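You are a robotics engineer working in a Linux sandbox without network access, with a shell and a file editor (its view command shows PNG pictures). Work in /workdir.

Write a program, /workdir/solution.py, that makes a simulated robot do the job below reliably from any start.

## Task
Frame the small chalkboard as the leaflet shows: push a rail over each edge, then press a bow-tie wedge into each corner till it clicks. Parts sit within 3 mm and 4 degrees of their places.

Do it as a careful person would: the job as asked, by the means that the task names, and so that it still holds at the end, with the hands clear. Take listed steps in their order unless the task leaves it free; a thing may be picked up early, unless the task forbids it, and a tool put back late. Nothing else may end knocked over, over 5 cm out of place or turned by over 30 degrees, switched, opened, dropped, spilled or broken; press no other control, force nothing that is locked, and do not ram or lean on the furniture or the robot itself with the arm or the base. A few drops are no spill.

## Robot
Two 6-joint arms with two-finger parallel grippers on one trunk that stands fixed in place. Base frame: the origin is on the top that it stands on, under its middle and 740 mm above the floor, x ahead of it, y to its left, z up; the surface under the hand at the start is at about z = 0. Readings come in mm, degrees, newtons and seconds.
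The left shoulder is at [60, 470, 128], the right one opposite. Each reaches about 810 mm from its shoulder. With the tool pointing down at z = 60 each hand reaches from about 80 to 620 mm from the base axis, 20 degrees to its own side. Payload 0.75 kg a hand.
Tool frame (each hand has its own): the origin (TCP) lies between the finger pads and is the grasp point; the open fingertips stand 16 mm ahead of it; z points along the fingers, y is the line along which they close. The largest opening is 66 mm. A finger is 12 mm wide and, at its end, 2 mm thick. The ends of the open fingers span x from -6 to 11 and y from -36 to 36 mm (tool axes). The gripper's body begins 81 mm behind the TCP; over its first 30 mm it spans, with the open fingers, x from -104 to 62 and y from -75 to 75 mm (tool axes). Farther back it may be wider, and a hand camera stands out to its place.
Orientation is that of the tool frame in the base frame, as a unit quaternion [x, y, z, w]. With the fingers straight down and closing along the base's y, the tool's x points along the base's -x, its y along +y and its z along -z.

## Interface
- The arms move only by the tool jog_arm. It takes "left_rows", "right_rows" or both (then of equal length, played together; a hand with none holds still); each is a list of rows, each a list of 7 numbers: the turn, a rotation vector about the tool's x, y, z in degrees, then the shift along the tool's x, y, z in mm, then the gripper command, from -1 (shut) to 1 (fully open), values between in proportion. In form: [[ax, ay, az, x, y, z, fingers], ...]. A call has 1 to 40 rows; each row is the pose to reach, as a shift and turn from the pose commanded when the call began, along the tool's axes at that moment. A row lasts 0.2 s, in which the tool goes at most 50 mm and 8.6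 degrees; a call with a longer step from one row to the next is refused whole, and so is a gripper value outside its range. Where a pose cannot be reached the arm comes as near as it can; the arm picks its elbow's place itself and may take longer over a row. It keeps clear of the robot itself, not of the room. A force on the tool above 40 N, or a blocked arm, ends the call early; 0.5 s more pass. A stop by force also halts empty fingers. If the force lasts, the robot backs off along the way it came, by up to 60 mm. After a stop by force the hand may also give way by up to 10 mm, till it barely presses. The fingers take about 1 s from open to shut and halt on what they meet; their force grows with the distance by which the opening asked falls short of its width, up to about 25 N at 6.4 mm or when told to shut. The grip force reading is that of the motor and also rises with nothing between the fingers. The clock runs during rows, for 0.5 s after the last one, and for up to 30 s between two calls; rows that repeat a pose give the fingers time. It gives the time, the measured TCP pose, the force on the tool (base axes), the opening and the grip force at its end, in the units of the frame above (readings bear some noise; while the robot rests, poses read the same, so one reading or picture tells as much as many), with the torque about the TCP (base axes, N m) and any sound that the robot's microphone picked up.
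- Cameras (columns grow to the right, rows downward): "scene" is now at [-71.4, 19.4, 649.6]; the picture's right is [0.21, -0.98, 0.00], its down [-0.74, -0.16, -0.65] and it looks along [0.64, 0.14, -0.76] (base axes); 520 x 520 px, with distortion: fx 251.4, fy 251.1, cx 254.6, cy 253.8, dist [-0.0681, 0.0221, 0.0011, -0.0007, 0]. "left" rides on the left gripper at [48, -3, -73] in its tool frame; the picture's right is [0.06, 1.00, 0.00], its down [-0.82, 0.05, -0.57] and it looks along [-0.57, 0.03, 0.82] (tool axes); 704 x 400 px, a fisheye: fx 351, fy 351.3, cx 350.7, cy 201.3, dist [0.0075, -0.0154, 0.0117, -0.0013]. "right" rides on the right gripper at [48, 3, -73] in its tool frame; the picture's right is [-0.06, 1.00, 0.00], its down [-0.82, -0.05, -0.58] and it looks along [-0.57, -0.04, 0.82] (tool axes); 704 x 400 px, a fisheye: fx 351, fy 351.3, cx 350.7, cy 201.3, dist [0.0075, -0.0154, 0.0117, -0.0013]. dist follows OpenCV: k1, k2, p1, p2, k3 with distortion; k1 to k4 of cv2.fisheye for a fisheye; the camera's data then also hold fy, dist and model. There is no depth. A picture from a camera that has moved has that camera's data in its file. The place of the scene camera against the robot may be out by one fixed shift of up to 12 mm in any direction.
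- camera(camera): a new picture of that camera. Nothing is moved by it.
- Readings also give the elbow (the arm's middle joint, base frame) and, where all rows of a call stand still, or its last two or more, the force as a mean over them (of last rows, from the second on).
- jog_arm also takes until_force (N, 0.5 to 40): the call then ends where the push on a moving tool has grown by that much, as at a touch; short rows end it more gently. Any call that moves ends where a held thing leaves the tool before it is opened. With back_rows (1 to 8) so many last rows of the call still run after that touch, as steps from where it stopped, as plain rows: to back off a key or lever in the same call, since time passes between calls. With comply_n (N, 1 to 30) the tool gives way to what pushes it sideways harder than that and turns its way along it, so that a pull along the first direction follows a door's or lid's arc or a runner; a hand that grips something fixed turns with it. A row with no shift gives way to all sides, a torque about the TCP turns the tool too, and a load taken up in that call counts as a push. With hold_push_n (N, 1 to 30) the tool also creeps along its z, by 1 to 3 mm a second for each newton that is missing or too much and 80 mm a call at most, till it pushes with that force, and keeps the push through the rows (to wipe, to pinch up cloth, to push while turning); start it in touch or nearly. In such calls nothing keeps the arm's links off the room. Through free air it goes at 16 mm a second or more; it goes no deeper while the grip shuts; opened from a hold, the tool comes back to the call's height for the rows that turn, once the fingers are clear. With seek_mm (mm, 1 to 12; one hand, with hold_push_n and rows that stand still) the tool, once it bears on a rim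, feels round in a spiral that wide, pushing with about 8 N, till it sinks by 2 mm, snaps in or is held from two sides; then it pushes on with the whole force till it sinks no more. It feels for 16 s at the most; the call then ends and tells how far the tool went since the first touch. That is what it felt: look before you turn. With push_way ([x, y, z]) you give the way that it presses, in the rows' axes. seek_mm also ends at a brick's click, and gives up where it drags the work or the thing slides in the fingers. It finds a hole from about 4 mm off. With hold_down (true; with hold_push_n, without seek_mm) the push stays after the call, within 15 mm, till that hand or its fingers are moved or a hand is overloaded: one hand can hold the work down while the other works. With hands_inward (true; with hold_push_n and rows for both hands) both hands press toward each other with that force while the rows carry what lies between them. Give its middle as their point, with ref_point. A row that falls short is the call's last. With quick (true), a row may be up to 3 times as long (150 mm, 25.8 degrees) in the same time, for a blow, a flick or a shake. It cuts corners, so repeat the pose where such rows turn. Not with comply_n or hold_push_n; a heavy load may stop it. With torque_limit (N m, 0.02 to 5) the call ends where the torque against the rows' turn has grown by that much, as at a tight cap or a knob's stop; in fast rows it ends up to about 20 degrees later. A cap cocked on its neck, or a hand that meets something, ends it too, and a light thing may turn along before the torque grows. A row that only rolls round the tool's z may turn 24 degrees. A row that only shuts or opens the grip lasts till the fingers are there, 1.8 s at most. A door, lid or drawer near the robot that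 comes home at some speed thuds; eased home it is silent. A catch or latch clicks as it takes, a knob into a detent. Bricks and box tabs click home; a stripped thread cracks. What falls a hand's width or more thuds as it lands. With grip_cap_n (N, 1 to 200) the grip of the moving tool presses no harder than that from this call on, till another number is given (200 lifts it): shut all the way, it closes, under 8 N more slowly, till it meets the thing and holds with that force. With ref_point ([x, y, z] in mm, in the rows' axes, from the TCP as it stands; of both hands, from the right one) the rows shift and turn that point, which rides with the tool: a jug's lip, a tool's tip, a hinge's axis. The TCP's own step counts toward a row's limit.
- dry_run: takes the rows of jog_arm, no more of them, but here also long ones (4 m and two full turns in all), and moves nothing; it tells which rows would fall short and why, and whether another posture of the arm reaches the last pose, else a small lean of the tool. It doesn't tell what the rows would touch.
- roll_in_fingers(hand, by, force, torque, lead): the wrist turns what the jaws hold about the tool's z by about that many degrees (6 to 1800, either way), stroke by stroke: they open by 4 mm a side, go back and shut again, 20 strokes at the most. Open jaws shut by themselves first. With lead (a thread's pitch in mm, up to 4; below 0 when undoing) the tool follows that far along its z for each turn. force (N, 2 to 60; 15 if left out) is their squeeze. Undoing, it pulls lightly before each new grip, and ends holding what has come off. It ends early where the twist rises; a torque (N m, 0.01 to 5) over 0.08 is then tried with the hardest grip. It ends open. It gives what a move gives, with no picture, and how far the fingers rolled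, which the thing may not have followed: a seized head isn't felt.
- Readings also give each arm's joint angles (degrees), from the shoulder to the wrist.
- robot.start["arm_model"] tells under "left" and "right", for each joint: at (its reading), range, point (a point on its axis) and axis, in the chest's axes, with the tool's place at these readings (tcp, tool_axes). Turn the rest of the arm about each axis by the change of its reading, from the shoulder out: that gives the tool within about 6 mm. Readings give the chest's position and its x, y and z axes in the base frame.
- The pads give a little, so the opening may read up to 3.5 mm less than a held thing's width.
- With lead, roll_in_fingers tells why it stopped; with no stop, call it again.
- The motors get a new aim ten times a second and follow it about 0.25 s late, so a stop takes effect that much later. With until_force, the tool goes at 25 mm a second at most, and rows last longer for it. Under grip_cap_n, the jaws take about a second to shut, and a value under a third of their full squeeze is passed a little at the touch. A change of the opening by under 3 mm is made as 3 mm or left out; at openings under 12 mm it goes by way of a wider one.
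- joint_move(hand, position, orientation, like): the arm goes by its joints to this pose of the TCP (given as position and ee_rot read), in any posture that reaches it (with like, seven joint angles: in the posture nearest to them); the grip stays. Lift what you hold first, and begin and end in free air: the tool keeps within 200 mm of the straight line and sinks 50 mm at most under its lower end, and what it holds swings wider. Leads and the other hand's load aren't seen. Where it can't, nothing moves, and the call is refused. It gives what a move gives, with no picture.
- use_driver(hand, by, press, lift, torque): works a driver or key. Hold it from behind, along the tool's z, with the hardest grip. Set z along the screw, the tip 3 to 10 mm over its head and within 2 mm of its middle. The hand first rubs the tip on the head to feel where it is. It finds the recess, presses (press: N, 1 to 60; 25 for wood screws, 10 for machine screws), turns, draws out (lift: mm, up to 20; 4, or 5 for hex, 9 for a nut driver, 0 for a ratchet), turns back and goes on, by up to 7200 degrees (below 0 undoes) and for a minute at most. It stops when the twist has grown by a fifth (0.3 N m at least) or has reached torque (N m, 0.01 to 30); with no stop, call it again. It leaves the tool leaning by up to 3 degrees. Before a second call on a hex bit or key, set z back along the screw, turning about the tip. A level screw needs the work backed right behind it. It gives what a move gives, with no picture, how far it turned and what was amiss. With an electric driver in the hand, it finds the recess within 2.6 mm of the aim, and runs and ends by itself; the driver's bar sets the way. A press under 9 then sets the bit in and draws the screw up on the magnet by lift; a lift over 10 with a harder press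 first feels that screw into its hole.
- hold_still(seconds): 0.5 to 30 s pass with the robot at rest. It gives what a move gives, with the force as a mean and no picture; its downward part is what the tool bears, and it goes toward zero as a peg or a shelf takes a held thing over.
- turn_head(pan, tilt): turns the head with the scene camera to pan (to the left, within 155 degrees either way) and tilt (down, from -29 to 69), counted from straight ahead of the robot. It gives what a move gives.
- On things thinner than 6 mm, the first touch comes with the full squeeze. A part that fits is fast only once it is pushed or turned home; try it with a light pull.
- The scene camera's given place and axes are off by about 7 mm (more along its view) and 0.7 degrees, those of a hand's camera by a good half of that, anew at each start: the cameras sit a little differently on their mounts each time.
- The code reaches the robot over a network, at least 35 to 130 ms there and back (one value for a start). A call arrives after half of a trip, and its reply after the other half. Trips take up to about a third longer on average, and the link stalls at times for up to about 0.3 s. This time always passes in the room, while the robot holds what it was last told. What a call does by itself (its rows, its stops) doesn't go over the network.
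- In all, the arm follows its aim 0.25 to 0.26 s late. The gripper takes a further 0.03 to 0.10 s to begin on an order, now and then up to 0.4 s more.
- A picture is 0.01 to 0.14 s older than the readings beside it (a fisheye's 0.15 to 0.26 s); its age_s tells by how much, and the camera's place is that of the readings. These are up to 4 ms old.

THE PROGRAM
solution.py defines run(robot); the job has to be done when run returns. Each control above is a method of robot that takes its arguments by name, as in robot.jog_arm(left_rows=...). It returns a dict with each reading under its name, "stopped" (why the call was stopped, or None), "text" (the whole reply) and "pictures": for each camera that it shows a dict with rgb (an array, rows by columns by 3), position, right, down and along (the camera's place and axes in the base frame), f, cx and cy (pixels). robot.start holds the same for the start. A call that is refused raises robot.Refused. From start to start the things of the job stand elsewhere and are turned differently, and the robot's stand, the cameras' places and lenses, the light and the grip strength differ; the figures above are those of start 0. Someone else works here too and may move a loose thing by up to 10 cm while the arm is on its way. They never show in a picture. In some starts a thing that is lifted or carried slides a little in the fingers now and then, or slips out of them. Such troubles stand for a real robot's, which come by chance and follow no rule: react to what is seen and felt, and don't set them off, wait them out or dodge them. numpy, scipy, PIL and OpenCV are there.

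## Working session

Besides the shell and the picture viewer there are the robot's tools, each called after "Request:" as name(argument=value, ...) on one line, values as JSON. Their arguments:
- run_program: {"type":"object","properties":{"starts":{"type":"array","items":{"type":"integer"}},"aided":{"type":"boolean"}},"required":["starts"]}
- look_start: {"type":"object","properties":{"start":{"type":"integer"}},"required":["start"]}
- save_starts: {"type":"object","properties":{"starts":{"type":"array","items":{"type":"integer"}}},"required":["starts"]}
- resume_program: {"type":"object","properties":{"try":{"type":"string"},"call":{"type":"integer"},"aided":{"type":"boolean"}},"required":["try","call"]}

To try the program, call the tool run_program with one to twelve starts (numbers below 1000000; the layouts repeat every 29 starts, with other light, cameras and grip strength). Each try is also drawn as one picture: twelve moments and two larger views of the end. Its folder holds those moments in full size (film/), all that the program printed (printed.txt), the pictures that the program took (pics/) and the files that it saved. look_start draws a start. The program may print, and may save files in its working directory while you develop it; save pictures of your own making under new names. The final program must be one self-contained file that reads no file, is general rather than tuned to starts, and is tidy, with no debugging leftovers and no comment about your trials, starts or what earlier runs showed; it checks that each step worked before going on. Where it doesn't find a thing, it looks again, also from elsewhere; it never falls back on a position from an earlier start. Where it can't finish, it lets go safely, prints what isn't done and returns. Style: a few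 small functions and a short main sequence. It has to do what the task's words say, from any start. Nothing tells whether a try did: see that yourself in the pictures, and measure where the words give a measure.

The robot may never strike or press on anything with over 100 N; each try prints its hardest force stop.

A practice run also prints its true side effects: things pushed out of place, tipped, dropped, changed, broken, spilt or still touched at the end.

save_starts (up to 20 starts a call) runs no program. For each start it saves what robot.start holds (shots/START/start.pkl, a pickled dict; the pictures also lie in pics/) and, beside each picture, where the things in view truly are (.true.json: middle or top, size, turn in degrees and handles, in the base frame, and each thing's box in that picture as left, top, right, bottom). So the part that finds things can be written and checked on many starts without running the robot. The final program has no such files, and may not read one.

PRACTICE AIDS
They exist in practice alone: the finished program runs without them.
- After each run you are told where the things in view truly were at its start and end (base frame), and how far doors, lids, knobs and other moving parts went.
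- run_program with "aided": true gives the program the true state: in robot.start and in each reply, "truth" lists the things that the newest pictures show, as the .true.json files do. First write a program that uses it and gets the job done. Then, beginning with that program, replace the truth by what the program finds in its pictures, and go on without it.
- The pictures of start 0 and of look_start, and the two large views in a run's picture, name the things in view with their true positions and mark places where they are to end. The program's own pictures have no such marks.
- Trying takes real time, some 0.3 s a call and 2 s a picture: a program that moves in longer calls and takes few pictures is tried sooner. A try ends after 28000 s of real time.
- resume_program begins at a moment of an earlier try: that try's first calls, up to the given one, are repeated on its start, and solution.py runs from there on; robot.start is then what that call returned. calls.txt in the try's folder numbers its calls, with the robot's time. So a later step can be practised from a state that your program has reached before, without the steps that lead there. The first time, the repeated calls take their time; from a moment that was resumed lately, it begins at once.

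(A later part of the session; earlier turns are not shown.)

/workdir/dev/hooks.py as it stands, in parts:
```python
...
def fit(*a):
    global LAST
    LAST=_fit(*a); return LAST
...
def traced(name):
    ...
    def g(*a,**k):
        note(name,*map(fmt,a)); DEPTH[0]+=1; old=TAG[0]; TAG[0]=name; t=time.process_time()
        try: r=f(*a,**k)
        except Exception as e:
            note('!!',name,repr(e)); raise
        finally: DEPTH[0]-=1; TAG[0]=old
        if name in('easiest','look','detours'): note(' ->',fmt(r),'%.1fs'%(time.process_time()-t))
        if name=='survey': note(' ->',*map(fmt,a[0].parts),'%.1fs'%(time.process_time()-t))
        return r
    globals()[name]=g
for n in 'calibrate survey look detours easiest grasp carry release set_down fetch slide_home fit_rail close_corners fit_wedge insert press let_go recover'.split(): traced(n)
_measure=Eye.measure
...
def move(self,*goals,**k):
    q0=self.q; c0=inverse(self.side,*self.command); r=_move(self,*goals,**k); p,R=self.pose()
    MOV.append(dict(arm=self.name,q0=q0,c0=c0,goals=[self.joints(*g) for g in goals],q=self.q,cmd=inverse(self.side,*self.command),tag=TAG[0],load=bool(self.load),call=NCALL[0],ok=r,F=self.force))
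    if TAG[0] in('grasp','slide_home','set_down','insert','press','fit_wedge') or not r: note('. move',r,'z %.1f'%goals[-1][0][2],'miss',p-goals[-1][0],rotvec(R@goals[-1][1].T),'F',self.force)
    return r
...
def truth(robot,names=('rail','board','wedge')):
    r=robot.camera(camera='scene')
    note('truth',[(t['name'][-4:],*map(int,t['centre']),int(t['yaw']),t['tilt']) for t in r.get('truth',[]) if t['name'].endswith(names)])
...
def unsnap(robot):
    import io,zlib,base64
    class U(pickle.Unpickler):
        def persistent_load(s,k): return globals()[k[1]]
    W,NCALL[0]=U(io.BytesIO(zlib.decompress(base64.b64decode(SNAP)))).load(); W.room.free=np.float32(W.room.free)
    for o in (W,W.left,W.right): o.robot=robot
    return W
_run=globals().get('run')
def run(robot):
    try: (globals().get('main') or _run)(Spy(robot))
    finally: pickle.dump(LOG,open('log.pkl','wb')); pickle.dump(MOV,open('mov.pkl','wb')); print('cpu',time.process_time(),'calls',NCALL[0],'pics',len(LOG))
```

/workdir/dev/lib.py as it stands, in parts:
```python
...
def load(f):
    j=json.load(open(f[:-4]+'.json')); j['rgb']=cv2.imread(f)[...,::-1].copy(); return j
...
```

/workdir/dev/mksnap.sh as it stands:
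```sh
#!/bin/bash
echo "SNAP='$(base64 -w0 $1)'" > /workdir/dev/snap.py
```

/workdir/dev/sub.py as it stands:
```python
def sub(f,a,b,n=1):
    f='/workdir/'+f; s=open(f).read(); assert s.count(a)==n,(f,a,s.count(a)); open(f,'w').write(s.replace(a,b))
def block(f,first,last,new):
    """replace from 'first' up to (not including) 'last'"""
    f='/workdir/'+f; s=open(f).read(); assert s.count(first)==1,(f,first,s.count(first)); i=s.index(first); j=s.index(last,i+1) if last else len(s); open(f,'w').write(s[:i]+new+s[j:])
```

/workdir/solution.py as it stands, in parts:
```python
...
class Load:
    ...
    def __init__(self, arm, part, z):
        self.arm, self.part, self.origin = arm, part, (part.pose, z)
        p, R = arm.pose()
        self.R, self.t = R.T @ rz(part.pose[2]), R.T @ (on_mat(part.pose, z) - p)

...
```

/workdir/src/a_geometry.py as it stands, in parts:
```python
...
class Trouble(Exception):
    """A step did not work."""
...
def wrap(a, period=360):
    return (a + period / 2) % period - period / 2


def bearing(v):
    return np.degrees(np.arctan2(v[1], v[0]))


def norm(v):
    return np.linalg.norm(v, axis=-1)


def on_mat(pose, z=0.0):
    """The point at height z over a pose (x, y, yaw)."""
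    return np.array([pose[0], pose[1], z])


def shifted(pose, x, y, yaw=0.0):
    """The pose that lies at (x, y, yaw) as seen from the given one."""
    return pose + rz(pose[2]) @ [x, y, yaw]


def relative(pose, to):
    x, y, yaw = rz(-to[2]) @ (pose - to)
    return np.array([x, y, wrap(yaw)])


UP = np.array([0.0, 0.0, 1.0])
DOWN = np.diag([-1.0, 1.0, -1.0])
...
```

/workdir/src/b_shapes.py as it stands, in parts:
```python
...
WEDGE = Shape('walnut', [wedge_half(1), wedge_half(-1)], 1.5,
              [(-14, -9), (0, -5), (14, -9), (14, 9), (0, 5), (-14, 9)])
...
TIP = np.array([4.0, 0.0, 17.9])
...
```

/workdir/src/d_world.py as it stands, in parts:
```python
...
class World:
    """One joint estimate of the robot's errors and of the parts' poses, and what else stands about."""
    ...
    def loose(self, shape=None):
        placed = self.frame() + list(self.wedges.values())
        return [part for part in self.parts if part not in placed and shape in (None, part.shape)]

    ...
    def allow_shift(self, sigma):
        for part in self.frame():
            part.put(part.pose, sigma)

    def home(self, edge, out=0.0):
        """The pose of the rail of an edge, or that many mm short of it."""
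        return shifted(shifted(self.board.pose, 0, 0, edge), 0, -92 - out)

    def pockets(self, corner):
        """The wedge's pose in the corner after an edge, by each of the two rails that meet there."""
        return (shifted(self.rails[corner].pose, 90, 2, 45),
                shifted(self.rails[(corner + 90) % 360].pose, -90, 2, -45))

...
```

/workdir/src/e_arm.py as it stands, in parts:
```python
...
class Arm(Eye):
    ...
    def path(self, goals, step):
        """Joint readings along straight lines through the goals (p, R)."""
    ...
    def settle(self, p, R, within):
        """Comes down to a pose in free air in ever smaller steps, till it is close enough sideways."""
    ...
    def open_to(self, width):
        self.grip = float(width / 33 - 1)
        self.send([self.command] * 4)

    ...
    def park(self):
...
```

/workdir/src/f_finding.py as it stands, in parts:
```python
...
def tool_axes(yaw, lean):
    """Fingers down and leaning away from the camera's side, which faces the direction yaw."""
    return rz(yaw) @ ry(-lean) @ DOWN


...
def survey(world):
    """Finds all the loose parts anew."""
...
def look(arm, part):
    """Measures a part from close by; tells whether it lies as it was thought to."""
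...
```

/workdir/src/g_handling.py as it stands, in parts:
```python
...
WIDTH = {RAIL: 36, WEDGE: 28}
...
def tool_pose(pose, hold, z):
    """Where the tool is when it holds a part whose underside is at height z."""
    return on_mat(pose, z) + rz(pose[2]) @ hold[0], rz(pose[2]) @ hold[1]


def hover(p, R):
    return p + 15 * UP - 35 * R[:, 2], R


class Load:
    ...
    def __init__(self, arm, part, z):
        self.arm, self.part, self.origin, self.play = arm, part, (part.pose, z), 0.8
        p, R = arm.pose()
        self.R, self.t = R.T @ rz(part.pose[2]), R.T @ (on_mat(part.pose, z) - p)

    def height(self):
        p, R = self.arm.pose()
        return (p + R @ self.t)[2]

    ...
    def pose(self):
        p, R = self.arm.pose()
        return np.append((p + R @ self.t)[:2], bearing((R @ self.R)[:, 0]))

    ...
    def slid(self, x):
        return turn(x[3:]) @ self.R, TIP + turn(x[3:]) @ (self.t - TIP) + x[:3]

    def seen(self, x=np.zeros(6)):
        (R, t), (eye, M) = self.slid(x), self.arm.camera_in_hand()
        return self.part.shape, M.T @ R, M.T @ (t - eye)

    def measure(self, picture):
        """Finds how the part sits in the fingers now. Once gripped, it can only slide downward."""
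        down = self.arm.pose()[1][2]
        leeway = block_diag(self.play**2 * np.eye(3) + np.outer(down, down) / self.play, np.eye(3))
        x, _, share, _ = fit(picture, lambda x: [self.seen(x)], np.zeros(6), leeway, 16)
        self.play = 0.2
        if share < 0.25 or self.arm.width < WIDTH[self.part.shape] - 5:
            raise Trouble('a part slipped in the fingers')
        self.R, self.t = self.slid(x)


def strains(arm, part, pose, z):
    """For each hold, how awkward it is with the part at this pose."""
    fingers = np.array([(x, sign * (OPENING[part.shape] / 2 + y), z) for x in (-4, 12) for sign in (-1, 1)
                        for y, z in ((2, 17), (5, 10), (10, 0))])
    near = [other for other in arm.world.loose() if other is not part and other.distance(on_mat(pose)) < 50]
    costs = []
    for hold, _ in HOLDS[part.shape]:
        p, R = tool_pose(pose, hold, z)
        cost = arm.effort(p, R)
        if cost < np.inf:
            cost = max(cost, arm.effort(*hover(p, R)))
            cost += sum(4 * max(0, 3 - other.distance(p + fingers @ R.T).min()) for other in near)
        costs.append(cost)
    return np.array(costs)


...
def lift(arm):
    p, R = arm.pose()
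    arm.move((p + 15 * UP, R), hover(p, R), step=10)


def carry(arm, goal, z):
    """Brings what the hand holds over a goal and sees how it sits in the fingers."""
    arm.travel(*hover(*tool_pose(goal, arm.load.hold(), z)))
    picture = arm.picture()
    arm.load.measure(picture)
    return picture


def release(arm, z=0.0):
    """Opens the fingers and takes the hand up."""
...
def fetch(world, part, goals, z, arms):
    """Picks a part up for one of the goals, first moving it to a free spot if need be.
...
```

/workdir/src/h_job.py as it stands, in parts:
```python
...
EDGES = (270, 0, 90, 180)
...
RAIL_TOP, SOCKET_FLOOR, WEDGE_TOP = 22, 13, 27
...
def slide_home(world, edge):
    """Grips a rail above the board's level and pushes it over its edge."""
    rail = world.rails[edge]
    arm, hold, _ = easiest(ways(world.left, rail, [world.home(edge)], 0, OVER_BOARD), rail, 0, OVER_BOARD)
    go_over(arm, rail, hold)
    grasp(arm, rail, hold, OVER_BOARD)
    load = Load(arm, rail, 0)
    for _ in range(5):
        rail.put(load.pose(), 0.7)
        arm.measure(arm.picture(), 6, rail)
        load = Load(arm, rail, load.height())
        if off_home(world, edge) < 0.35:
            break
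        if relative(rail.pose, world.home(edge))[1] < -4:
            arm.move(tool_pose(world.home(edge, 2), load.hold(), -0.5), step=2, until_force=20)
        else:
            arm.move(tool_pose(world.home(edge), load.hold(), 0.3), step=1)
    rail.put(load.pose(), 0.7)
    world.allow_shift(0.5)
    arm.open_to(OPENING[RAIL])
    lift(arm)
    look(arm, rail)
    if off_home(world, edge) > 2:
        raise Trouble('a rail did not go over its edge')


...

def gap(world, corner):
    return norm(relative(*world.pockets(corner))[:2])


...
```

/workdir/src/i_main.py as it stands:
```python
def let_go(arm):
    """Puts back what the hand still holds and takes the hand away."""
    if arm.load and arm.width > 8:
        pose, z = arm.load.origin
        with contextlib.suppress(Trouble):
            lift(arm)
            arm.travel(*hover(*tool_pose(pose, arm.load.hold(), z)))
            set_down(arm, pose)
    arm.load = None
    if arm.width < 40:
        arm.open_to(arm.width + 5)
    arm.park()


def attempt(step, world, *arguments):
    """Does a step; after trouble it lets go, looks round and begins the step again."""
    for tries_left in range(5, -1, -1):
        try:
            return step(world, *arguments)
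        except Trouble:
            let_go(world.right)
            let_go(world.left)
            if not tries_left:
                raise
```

```bash
cd /workdir; sed -n 1,140p runs/014_start0/trace.txt | cut -c1-210
```

```text
  4  measure True [1. 1.] B[365.93 122.71   0.03] jit 0.00 0.00
  4  calibrate left
  9    measure True [1. 1.] B[363.66 121.89   0.33] jit 0.01 0.01 [-1.14  0.01 -0.41  3.68 -0.01 -2.52  0.67  0.31]
 12    measure True [1.02 1.  ] B[363.94 121.87   0.25] jit 0.02 0.02 [-1.45 -0.03 -0.3   3.97 -0.05 -2.87  0.59  0.3 ]
 15    measure True [0.99 0.95] B[364.68 121.61   0.15] jit 0.03 0.02 [-1.63  0.21 -0.64  4.1   0.16 -3.12  0.37  0.37]
 18    measure True [0.96 0.91] B[363.51 122.59   0.22] jit 0.07 0.02 [-1.63 -0.05 -0.26  4.15  0.11 -3.07  0.72  0.07]
 21    measure True [0.9  0.74] B[363.53 123.05   0.16] jit 0.04 0.02 [-1.7  -0.16 -0.08  4.16  0.04 -3.21  0.72 -0.08]
 24    measure True [1. 1.] B[363.4  123.18   0.14] jit 0.11 0.06 [-1.71 -0.22  0.02  4.16 -0.02 -3.23  0.76 -0.13]
 24  fit_rail  270
 24    survey 
 27     -> B[363.4  123.18   0.14] R[249. 272. 357.] R[ 297. -136.    3.] R[300. -31. 171.] R[300. 425.  96.] W[ 234. -232.  168.] W[ 405. -247.    0.] W[447. 323. 168.] W[498. 464.  60.] 3.2s
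 27    fetch  R[300. -31. 171.] ([257.4  122.93 270.14]) 0 (left right)
 27      easiest <28> R[300. -31. 171.] 0
 30       -> (left [-4.   0.  22.9]y180l0s0 [257.4  122.93 270.14]) 0.0s
 32      look left R[300. -31. 171.]
 33        measure False [0.29 0.  ] R[300. -31. 171.] jit 0.08 0.03
 33        measure False [0.64 0.03] R[313.5 -50.5 171. ] jit 0.09 0.02
 33        measure False [0.66 0.03] R[323.38 -52.06 171.  ] jit 0.09 0.02
 33        measure False [0.63 0.  ] R[303.62 -48.94 171.  ] jit 0.10 0.02
 33        !! look Trouble('a part is not where it was')
 33      !! fetch Trouble('a part is not where it was')
 33    !! fit_rail Trouble('a part is not where it was')
 33  let_go right
 33  let_go left
 34  fit_rail  270
 34    survey 
 36     -> B[363.4  123.18   0.14] R[249. 272. 357.] R[366. -58. 171.] R[ 297. -136.    3.] R[300. 425.  96.] W[ 234. -232.  168.] W[ 405. -247.    0.] W[447. 323. 168.] W[498. 464.  60.] 3.1s
 36    fetch  R[ 297. -136.    3.] ([257.4  122.93 270.14]) 0 (left right)
 36      easiest <14> R[ 297. -136.    3.] 0
 38       -> (right [ 8.85  0.   22.16]y0l-20s0 [257.4  122.93 270.14]) 0.0s
 38      calibrate right
 43        measure True [0.99 0.98] B[364.44 125.07   0.2 ] jit 0.02 0.01 [-0.53 -2.05  1.9   2.84 -4.33  1.04 -0.3  -1.23]
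 46        measure True [1. 1.] B[365.16 126.     0.25] jit 0.07 0.03 [ 0.5  -0.78  1.49  1.18 -5.31  2.86 -0.59 -1.77]
 49        measure True [0.95 0.91] B[366.95 127.03   0.61] jit 0.07 0.04 [ 0.05 -0.76  1.56  1.4  -5.53  2.15 -1.17 -1.67]
 51      look right R[ 297. -136.    3.]
 52        measure True [0.97 0.89] R[ 298.19 -134.93    3.27] jit 0.08 0.04
 52       -> True 0.1s
 52      grasp right R[ 298.19 -134.93    3.27] [ 8.85  0.   22.16]y0l-20s0
 53        . move True z 44.2 miss [ 2.03 -0.65  1.73] [ 0.34 -0.05 -0.66] F [ 1.6 -0.2  2. ]
 54        . move True z 44.2 miss [2.73 2.22 3.14] [ 0.77 -0.28 -0.28] F [-3.7 -4.6 -1. ]
 55        . move True z 44.2 miss [-1.28 -1.28 -0.59] [-0.02  0.15 -0.01] F [2.1 2.4 1.4]
 56        . move True z 44.2 miss [0.09 1.42 1.69] [ 0.18 -0.17  0.32] F [-5.1 -4.7 -0.2]
 57        . move True z 44.2 miss [1.14 1.2  1.16] [ 0.27 -0.41  0.07] F [1.1 1.5 2.6]
 58        . move True z 44.2 miss [ 0.55 -0.24 -0.14] [ 0.08  0.05 -0.14] F [2.6 2.3 1.4]
 59        . move True z 22.2 miss [0.3  0.63 3.84] [ 0.39 -0.11 -0.02] F [1.9 0.9 2.5]
 60        . move True z 22.2 miss [0.69 0.74 2.35] [ 0.31 -0.23  0.12] F [1.1 1.6 1.9]
 61        . move True z 22.2 miss [0.6  0.63 2.05] [ 0.31 -0.23  0.12] F [0.8 1.3 1.4]
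 62        . move True z 22.2 miss [-0.13  0.42  1.62] [ 0.19 -0.13  0.14] F [1.1 0.8 0.7]
 63        . move True z 22.2 miss [-0.76  0.42  0.79] [-0.05 -0.13  0.07] F [-1.2 -1.1  0.1]
 64        . move True z 22.2 miss [0.74 1.06 1.37] [-0.05 -0.02  0.07] F [-4.1 -4.9  1.2]
 67      load [1.   0.12] [-0.35  0.85  1.25  0.64 -0.47  0.16] w 35.7
 67    carry right [257.4  122.93 270.14] 0
 69      load [0.95 0.  ] [-0.03  0.02  0.18 -0.    0.08  0.03] w 35.7
 69    measure True [1. 0.] B[366.07 126.96   0.39] jit 0.02 0.01
 69    set_down right [260.07 126.24 270.39]
 70      . move True z 51.0 miss [-0.04 -1.11  0.7 ] [-0.28 -0.6   0.08] F [-4.3 -9.8 -2.4]
 71      . move True z 32.0 miss [ 1.24 -1.69  1.05] [-0.24 -0.23 -0.1 ] F [0.1 1.  1.7]
 72      . move True z 32.0 miss [0.5  0.5  2.54] [ 0.16 -0.04  0.16] F [-2.8 -9.  -0.6]
 73      . move True z 32.0 miss [1.67 0.28 0.17] [ 0.17 -0.32 -0.04] F [-1.1 -2.5  0. ]
 74      . move True z 32.0 miss [-0.4  -0.49 -0.54] [-0.23 -0.24 -0.02] F [-1.2 -3.4 -0.3]
 75      . move True z 32.0 miss [-0.3  -0.52 -0.43] [-0.02  0.49 -0.1 ] F [-3.5 -7.2 -0.6]
 76      . move True z 24.0 miss [ 0.72 -0.34  2.31] [-0.09 -0.08 -0.1 ] F [-0.1  0.3  0.7]
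 76      release right
 78    look right R[260.85 125.86 -89.72]
 79      measure True [0.96 0.94] R[260.56 125.72 -89.68] jit 0.08 0.01
 79     -> True 0.1s
 79    slide_home  270
 79      easiest <14> R[260.56 125.72 -89.68] 0 7.50
 87       -> (left [-1.34  0.   24.9 ]y0l20s0 [274.04 125.3  270.7 ]) 0.0s
 88      . move True z 260.0 miss [-0.42 -1.37  2.07] [ 1.09 -0.26 -0.51] F [ 0.7  0.6 -0.7]
 89      . move True z 72.8 miss [ 1.99  0.39 -1.26] [ 0.16 -0.53  0.82] F [-3.   4.3  1.1]
 90      look left R[260.56 125.72 -89.68]
 91        measure True [0.83 0.92] R[259.95 125.47 -89.58] jit 0.10 0.03 [ -0.56 -13.56  -0.31]
 91       -> True 0.1s
 91      grasp left R[259.95 125.47 -89.58] [-1.34  0.   24.9 ]y0l20s0 7.50
 92        . move True z 46.9 miss [ 1.63 -0.93  0.61] [ 0.24 -0.48  0.27] F [-2.4  4.7  0.4]
 93        . move True z 46.9 miss [-0.87 -1.2   1.05] [-0.15  0.08 -0.07] F [ 2.5 -5.4 -2.6]
 94        . move True z 46.9 miss [-0.95  1.15 -0.75] [ 0.2  -0.29 -0.32] F [-0.1 -0.1  2.4]
 95        . move True z 46.9 miss [-0.43  0.7  -0.19] [ 0.1  -0.04 -0.29] F [-2.4  4.4  0.4]
 96        . move True z 32.4 miss [0.46 0.58 1.46] [ 0.42 -0.01 -0.11] F [ 0.1 -1.8  2.3]
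 97        . move True z 32.4 miss [-0.16  1.2  -0.96] [ 0.42 -0.05 -0.16] F [ 0.6 -0.8  3.3]
 98        . move True z 32.4 miss [-0.28  0.79  1.9 ] [-0.16 -0.2  -0.38] F [ 3.1 -5.1 -2. ]
 99        . move True z 32.4 miss [1.58 0.33 1.65] [-0.29 -0.41  0.33] F [-2.3  3.   1.2]
100        . move True z 32.4 miss [ 1.4  -0.4   0.27] [-0.14 -0.31 -0.02] F [-2.6  3.8 -0.3]
101        . move True z 32.4 miss [-0.1   1.25 -1.1 ] [0.24 0.34 0.27] F [ 0.8 -0.8  1.4]
103      measure True [0.94 0.98] R[259.3  125.19 -89.46] jit 0.19 0.04 [ -0.4  -14.23  -0.14]
104      . move True z 30.3 miss [-0.61 -1.85  0.34] [-0.09  0.13 -0.2 ] F [-3.2  3.1  0.3]
105      measure True [0.95 0.93] R[270.74 122.82 -89.51] jit 0.15 0.06 [ 1.98 -2.76 -0.19]
106      . move True z 31.1 miss [-0.63 -0.71 -0.36] [-0.02 -0.01 -0.2 ] F [-0.6  0.8 -4.6]
107      measure True [0.98 0.96] R[272.87 123.77 -89.51] jit 0.17 0.05 [ 1.03 -0.65 -0.19]
108      . move True z 31.1 miss [-0.13  0.34 -0.74] [0.   0.22 0.18] F [ 2.7 -5.1 -3.3]
109      measure True [0.97 0.95] R[273.29 125.1  -89.14] jit 0.04 0.02 [-0.29 -0.21  0.18]
110      . move True z 31.1 miss [0.02 0.29 0.83] [ 0.   -0.18  0.04] F [ 0.  -1.2 -5. ]
111      measure True [0.9 0.9] R[273.89 124.32 -89.31] jit 0.46 0.10 [0.46 0.26 0.01]
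112      . move True z 31.1 miss [-0.06  0.14 -0.15] [ 0.16 -0.02 -0.15] F [ 3.5 -4.6 -2.5]
114      . move True z 79.2 miss [ 0.12 -2.19  1.79] [-0.19 -0.12 -0.2 ] F [-0.2  0.4 -4.3]
114      look left R[273.56 125.   -89.47]
115        measure True [0.93 0.89] R[273.53 126.08 -89.44] jit 0.14 0.08 [-1.24 -0.28 -0.05]
115       -> True 0.1s
116  truth [('rail', 298, 423, 11, 96, 0), ('rail', 363, -57, 11, 171, 0), ('rail', 268, 127, 11, -90, 0), ('rail', 245, 272, 11, -3, 0), ('edge', 444, 324, 7, 124, 0), ('edge', 229, -227, 7, -60, 0), ('edge', 
116  fit_rail  0
116    survey 
119     -> B[365.82 125.83   0.62] R[273.53 126.08 -89.44] R[249. 272. 357.] R[366. -58. 171.] R[300. 425.  96.] W[ 234. -232.  168.] W[ 405. -247.    0.] W[498. 464.  60.] W[447. 323. 168.] 2.9s
119    fetch  R[366. -58. 171.] ([366.95  19.84   0.62]) 0 (left right)
119      easiest <28> R[366. -58. 171.] 0
123       -> (right [ 1.35  0.   24.19]y0l10s0 [366.95  19.84   0.62]) 0.0s
125      look right R[366. -58. 171.]
126        measure True [0.89 0.78] R[371.8  -56.93 171.67] jit 0.18 0.08
126       -> True 0.1s
126      grasp right R[371.8  -56.93 171.67] [ 1.35  0.   24.19]y0l10s0
127        . move True z 46.2 miss [1.05 1.02 3.47] [ 0.29 -0.32 -0.03] F [2.2 1.2 1.2]
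128        . move True z 46.2 miss [0.04 1.31 2.14] [ 0.32 -0.1   0.3 ] F [1.7 0.1 2.3]
129        . move True z 46.2 miss [-0.88  0.59  0.37] [0.09 0.03 0.21] F [1.  2.1 2.1]
130        . move True z 24.2 miss [-0.83  0.52  2.75] [ 0.05 -0.12  0.04] F [1.  1.  1.7]
131        . move True z 24.2 miss [-0.92  0.41  2.44] [ 0.05 -0.01  0.04] F [-0.4  0.6  1.1]
132        . move True z 24.2 miss [-0.41  0.21  1.15] [ 0.04 -0.12  0.04] F [-1.2 -0.3  1.6]
133        . move True z 24.2 miss [-0.61  0.12  1.3 ] [-0.05  0.1   0.16] F [-5.7 -6.6 -0.3]
134        . move True z 24.2 miss [-0.42  0.43  0.08] [-0.18  0.12 -0.05] F [-2.1 -2.4  0.8]
137      load [0.97 0.92] [-0.65 -0.65  1.15 -0.43  0.03  0.03] w 35.7
137    carry right [366.95  19.84   0.62] 0
139      load [0.71 0.56] [-0.31  0.02  0.03  0.01  0.13 -0.01] w 35.7
139    measure True [0.65 0.  ] B[365.94 126.83   0.84] jit 0.06 0.03
139    set_down right [367.5   20.84   0.84]
140      . move True z 50.9 miss [-1.74 -1.54 -3.05] [-0.37  0.01 -0.2 ] F [-3.6 -6.5 -1.4]
141      . move True z 31.9 miss [ 0.6  -0.86 -2.5 ] [-0.39  0.24 -0.03] F [1.8 3.2 0.9]
142      . move True z 31.9 miss [-0.37  0.11  6.21] [ 0.45 -0.18 -0.18] F [ 5.3  9.8 -1.8]
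143      . move True z 31.9 miss [0.36 2.31 4.8 ] [ 1.02 -0.5  -0.03] F [-3.2 -5.6 -0.7]
144      . move True z 31.9 miss [0.92 1.64 2.27] [ 0.56 -0.29 -0.06] F [-3.7 -5.2 -1.3]
145      . move True z 31.9 miss [ 0.16 -1.39 -0.48] [-0.25  0.03 -0.13] F [-0.2  0.8 -0.1]
146      . move True z 31.9 miss [0.53 1.86 0.58] [ 0.19 -0.19  0.15] F [-4.3 -8.6 -1.3]
147      . move True z 23.9 miss [-0.08 -0.03  0.48] [ 0.19 -0.18  0.22] F [1.7 5.9 8. ]
147      release right
149    look right R[367.5   20.9    1.07]
150      measure True [0.88 0.8 ] R[368.2   21.29   0.99] jit 0.11 0.04
150     -> True 0.1s
150    slide_home  0
150      easiest <14> R[368.2   21.29   0.99] 0 7.50
160        !! easiest Trouble('a part is out of reach')
160      !! slide_home Trouble('a part is out of reach')
160    !! fit_rail Trouble('a part is out of reach')
```

```bash
cd /workdir; cat > /tmp/ed.py <<'EOF'
import sys; sys.path.insert(0,'/workdir/dev')
from sub import *
block('src/g_handling.py','    def measure(self, picture):','def strains','''    def measure(self, picture):
        """Finds how the part sits in the fingers now: it can slide downward and rock between them."""
        down = self.arm.pose()[1][2]
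        leeway = block_diag(self.play**2 * np.eye(3) + np.outer(down, down) / self.play,
                            np.diag([1, self.rocking**2, 1]))
        x, _, share, _ = fit(picture, lambda x: [self.seen(x)], np.zeros(6), leeway, 16)
        self.play, self.rocking = 0.2, 1.0
        if share < 0.25 or self.arm.width < WIDTH[self.part.shape] - 5:
            raise Trouble('a part slipped in the fingers')
        self.R, self.t = self.slid(x)


''')
sub('src/g_handling.py','''        self.arm, self.part, self.origin, self.play = arm, part, (part.pose, z), 0.8
''','''        self.arm, self.part, self.origin = arm, part, (part.pose, z)
        self.play, self.rocking = 0.8, 1.0
''')
sub('src/h_job.py','''arm.move(tool_pose(world.home(edge), load.hold(), 0.3), step=1)''','''arm.move(tool_pose(world.home(edge), load.hold(), 0.3), step=1, until_force=20)''')
block('src/h_job.py','def gap(world, corner):',None,'''def mismatch(world, corner):
    """How badly the two halves of a socket fit each other; a wedge goes in up to about 1."""
    across, along, _ = relative(*world.pockets(corner))
    return max(abs(across) / 2.2, abs(along) / 1.3)


def lower_wedge(arm, goal):
    """Lowers the wedge in the hand so gently that it hardly bears on the rim; tells whether it went in."""
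    hold = arm.load.hold()
    arm.settle(*tool_pose(goal, hold, RAIL_TOP + 2), within=0.5)
    for z in RAIL_TOP - np.arange(1.5, 7, 1.5):
        arm.move(tool_pose(goal, hold, z), step=0.5, until_force=10)
        if arm.load.height() > z + 1.3:
            break
    return arm.load.height() < RAIL_TOP - 3.5


def insert(arm, corner, goal):
    """Sets the wedge in the hand into a socket, as deep as the fingers can follow."""
    world = arm.world
    for aim in [(0, 0), (0, 0), (0.6, 0.4), (-0.6, -0.4), (-0.6, 0.4), (0.6, -0.4), (0, 0)]:
        world.allow_shift(1)
        arm.measure(carry(arm, goal, RAIL_TOP), 6)
        if mismatch(world, corner) > 1.2:
            raise Trouble('the rails do not meet in a corner')
        socket = world.socket(corner)
        goal = shifted(socket, *aim, 180 * (abs(wrap(goal[2] - socket[2])) > 90))
        if lower_wedge(arm, goal):
            return release(arm, SOCKET_FLOOR)
        arm.load.rocking = 5
        lift(arm)
    raise Trouble('a wedge does not go into its socket')


def press(arm, wedge):
    """Presses a wedge with the shut fingers, harder and harder till it clicks."""
    R = tool_axes(bearing((arm.pose()[1] @ DOWN)[:, 0]), 0)
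    p = on_mat(wedge.pose, WEDGE_TOP) - R @ TIP
    arm.open_to(0)
    arm.settle(p + 6 * UP, R, within=1)
    for depth in (6, 9, 12, 15, 18, 21):
        went = arm.move((p - depth * UP, R), step=1.5, until_force=40)
        clicked = 'snap' in arm.reply['text']
        if clicked or not went:
            break
    arm.move((p + 15 * UP, R), hover(p, R), step=5)
    arm.world.allow_shift(1)
    if not clicked:
        raise Trouble('a wedge did not click')


def fit_wedge(world, corner):
    if corner not in world.wedges:
        if mismatch(world, corner) > 1.2 and corner != EDGES[-1]:
            slide_home(world, (corner + 90) % 360)
        survey(world)
        socket = world.socket(corner)
        wedge = min(world.loose(WEDGE), key=lambda part: norm(part.pose[:2] - [330, 330]))
        arm, goal = fetch(world, wedge, [socket, socket + [0, 0, 180]], RAIL_TOP - 6, [world.left])
        insert(arm, corner, goal)
        look(arm, wedge)
        world.wedges[corner] = wedge
    press(world.left, world.wedges[corner])


''')
open('/workdir/src/i_main.py','a').write('''def run(robot):
    world = World(robot)
    steps = [('find the board', find_board)]
    steps += [(f'push on rail {k + 1}', fit_rail, edge) for k, edge in enumerate(EDGES)]
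    steps += [(f'press in wedge {k + 1}', fit_wedge, corner) for k, corner in enumerate(EDGES)]
    try:
        while steps:
            attempt(world, *steps[0][1:])
            steps.pop(0)
        world.left.park()
        print('The chalkboard is framed.')
    except (Trouble, robot.Refused) as trouble:
        print(f'Gave up: {trouble}. Not done: ' + ', '.join(step[0] for step in steps))
''')
sub('src/i_main.py','def attempt(step, world, *arguments):','def attempt(world, step, *arguments):')
sub('dev/hooks.py',"'calibrate survey look detours easiest grasp carry release set_down fetch slide_home fit_rail close_corners fit_wedge insert press let_go recover'","'calibrate survey look detours easiest grasp carry release set_down fetch slide_home fit_rail fit_wedge insert lower_wedge press let_go recover'")
sub('dev/hooks.py',"'insert','press','fit_wedge')","'insert','lower_wedge','press','fit_wedge')")
sub('dev/hooks.py',"if name in('easiest','look','detours')","if name in('easiest','look','detours','lower_wedge')")
EOF
python /tmp/ed.py; tail -c 600 src/i_main.py; cat > dev/e11.py <<'EOF'
def main(robot):
    world=unsnap(robot)
    for corner in EDGES:
        attempt(world,fit_wedge,corner); truth(robot)
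    world.left.park()
EOF
dev/mksnap.sh runs/014_start0/rails.snap; ./build.sh dev/hooks.py dev/snap.py dev/e11.py
```

```text
t:
                raise


def run(robot):
    world = World(robot)
    steps = [('find the board', find_board)]
    steps += [(f'push on rail {k + 1}', fit_rail, edge) for k, edge in enumerate(EDGES)]
    steps += [(f'press in wedge {k + 1}', fit_wedge, corner) for k, corner in enumerate(EDGES)]
    try:
        while steps:
            attempt(world, *steps[0][1:])
            steps.pop(0)
        world.left.park()
        print('The chalkboard is framed.')
    except (Trouble, robot.Refused) as trouble:
        print(f'Gave up: {trouble}. Not done: ' + ', '.join(step[0] for step in steps))
1264 solution.py
```

Request:
resume_program(try="014_start0", call=324, aided=true)

```text
start 0: the program crashed; ended at 1004 s after 266 calls; force stops 0; side effects: none; picture: runs/023_start0/film.png
truly, at the start (base frame, mm): grooved frame rail middle [298.0, 423.0, 11.0], turned 96.0 degrees; grooved frame rail middle [296.0, -28.0, 11.0], turned 172.0 degrees; grooved frame rail middle [292.0, -134.0, 11.0], turned 3.0 degrees; grooved frame rail middle [245.0, 272.0, 11.0], turned -3.0 degrees; bow-tie wedge middle [491.0, 461.0, 7.0], turned 8.0 degrees; bow-tie wedge middle [444.0, 324.0, 7.0], turned 124.0 degrees; bow-tie wedge middle [229.0, -227.0, 7.0], turned -60.0 degrees; bow-tie wedge middle [399.0, -242.0, 7.0], turned -50.0 degrees; small lettered chalkboard middle [360.0, 125.0, 8.0], turned -90.0 degrees; frame leaflet middle [605.0, 202.0, 133.0], turned -93.0 degrees; pumpkin rib middle [300.0, -349.0, 67.0], turned 90.0 degrees; pumpkin rib middle [365.0, -349.0, 67.0], turned 90.0 degrees; pumpkin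 rib middle [430.0, -349.0, 67.0], turned 90.0 degrees; lantern roof middle [285.0, 672.0, 34.0], turned -88.0 degrees
truly, at the end (base frame, mm): grooved frame rail middle [359.0, 221.0, 11.0], turned -180.0 degrees; grooved frame rail middle [364.0, 31.0, 11.0], turned 0.0 degrees; grooved frame rail middle [271.0, 124.0, 11.0], turned -90.0 degrees; grooved frame rail middle [456.0, 123.0, 11.0], turned 91.0 degrees; bow-tie wedge middle [454.0, 33.0, 21.0], turned 0.0 degrees; bow-tie wedge middle [274.0, 34.0, 20.0], turned -90.0 degrees; bow-tie wedge middle [229.0, -227.0, 7.0], turned -60.0 degrees; bow-tie wedge middle [399.0, -242.0, 7.0], turned -50.0 degrees; pumpkin rib middle [300.0, -349.0, 67.0], turned 90.0 degrees; pumpkin rib middle [365.0, -349.0, 67.0], turned 90.0 degrees; pumpkin rib middle [430.0, -349.0, 67.0], turned 90.0 degrees; slotted oak stand middle [365.0, -535.0, 64.0], turned -90.0 degrees; lantern roof middle [285.0, 672.0, 34.0], turned -88.0 degrees; carrying ring middle [150.0, 730.0, 24.0], turned -60.0 degrees; grooved corner post middle [310.0, 800.0, 70.0], turned 0.0 degrees; grooved corner post middle [380.0, 800.0, 70.0], turned 90.0 degrees
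cpu 7.85836985 calls 590 pics 25
Traceback (most recent call last):
  File "solution.py", line 1257, in run
    try: (globals().get('main') or _run)(Spy(robot))
         ~~~~~~~~~~~~~~~~~~~~~~~~~~~~~~~^^^^^^^^^^^^
  File "solution.py", line 1263, in main
    attempt(world,fit_wedge,corner); truth(robot)
    ~~~~~~~^^^^^^^^^^^^^^^^^^^^^^^^
  File "solution.py", line 1136, in attempt
    return step(world, *arguments)
  File "solution.py", line 1188, in g
    try: r=f(*a,**k)
           ~^^^^^^^^
  File "solution.py", line 1115, in fit_wedge
    press(world.left, world.wedges[corner])
    ~~~~~^^^^^^^^^^^^^^^^^^^^^^^^^^^^^^^^^^
  File "solution.py", line 1188, in g
    try: r=f(*a,**k)
           ~^^^^^^^^
  File "solution.py", line 1101, in press
    raise Trouble('a wedge did not click')
<run_path>.Trouble: a wedge did not click
```

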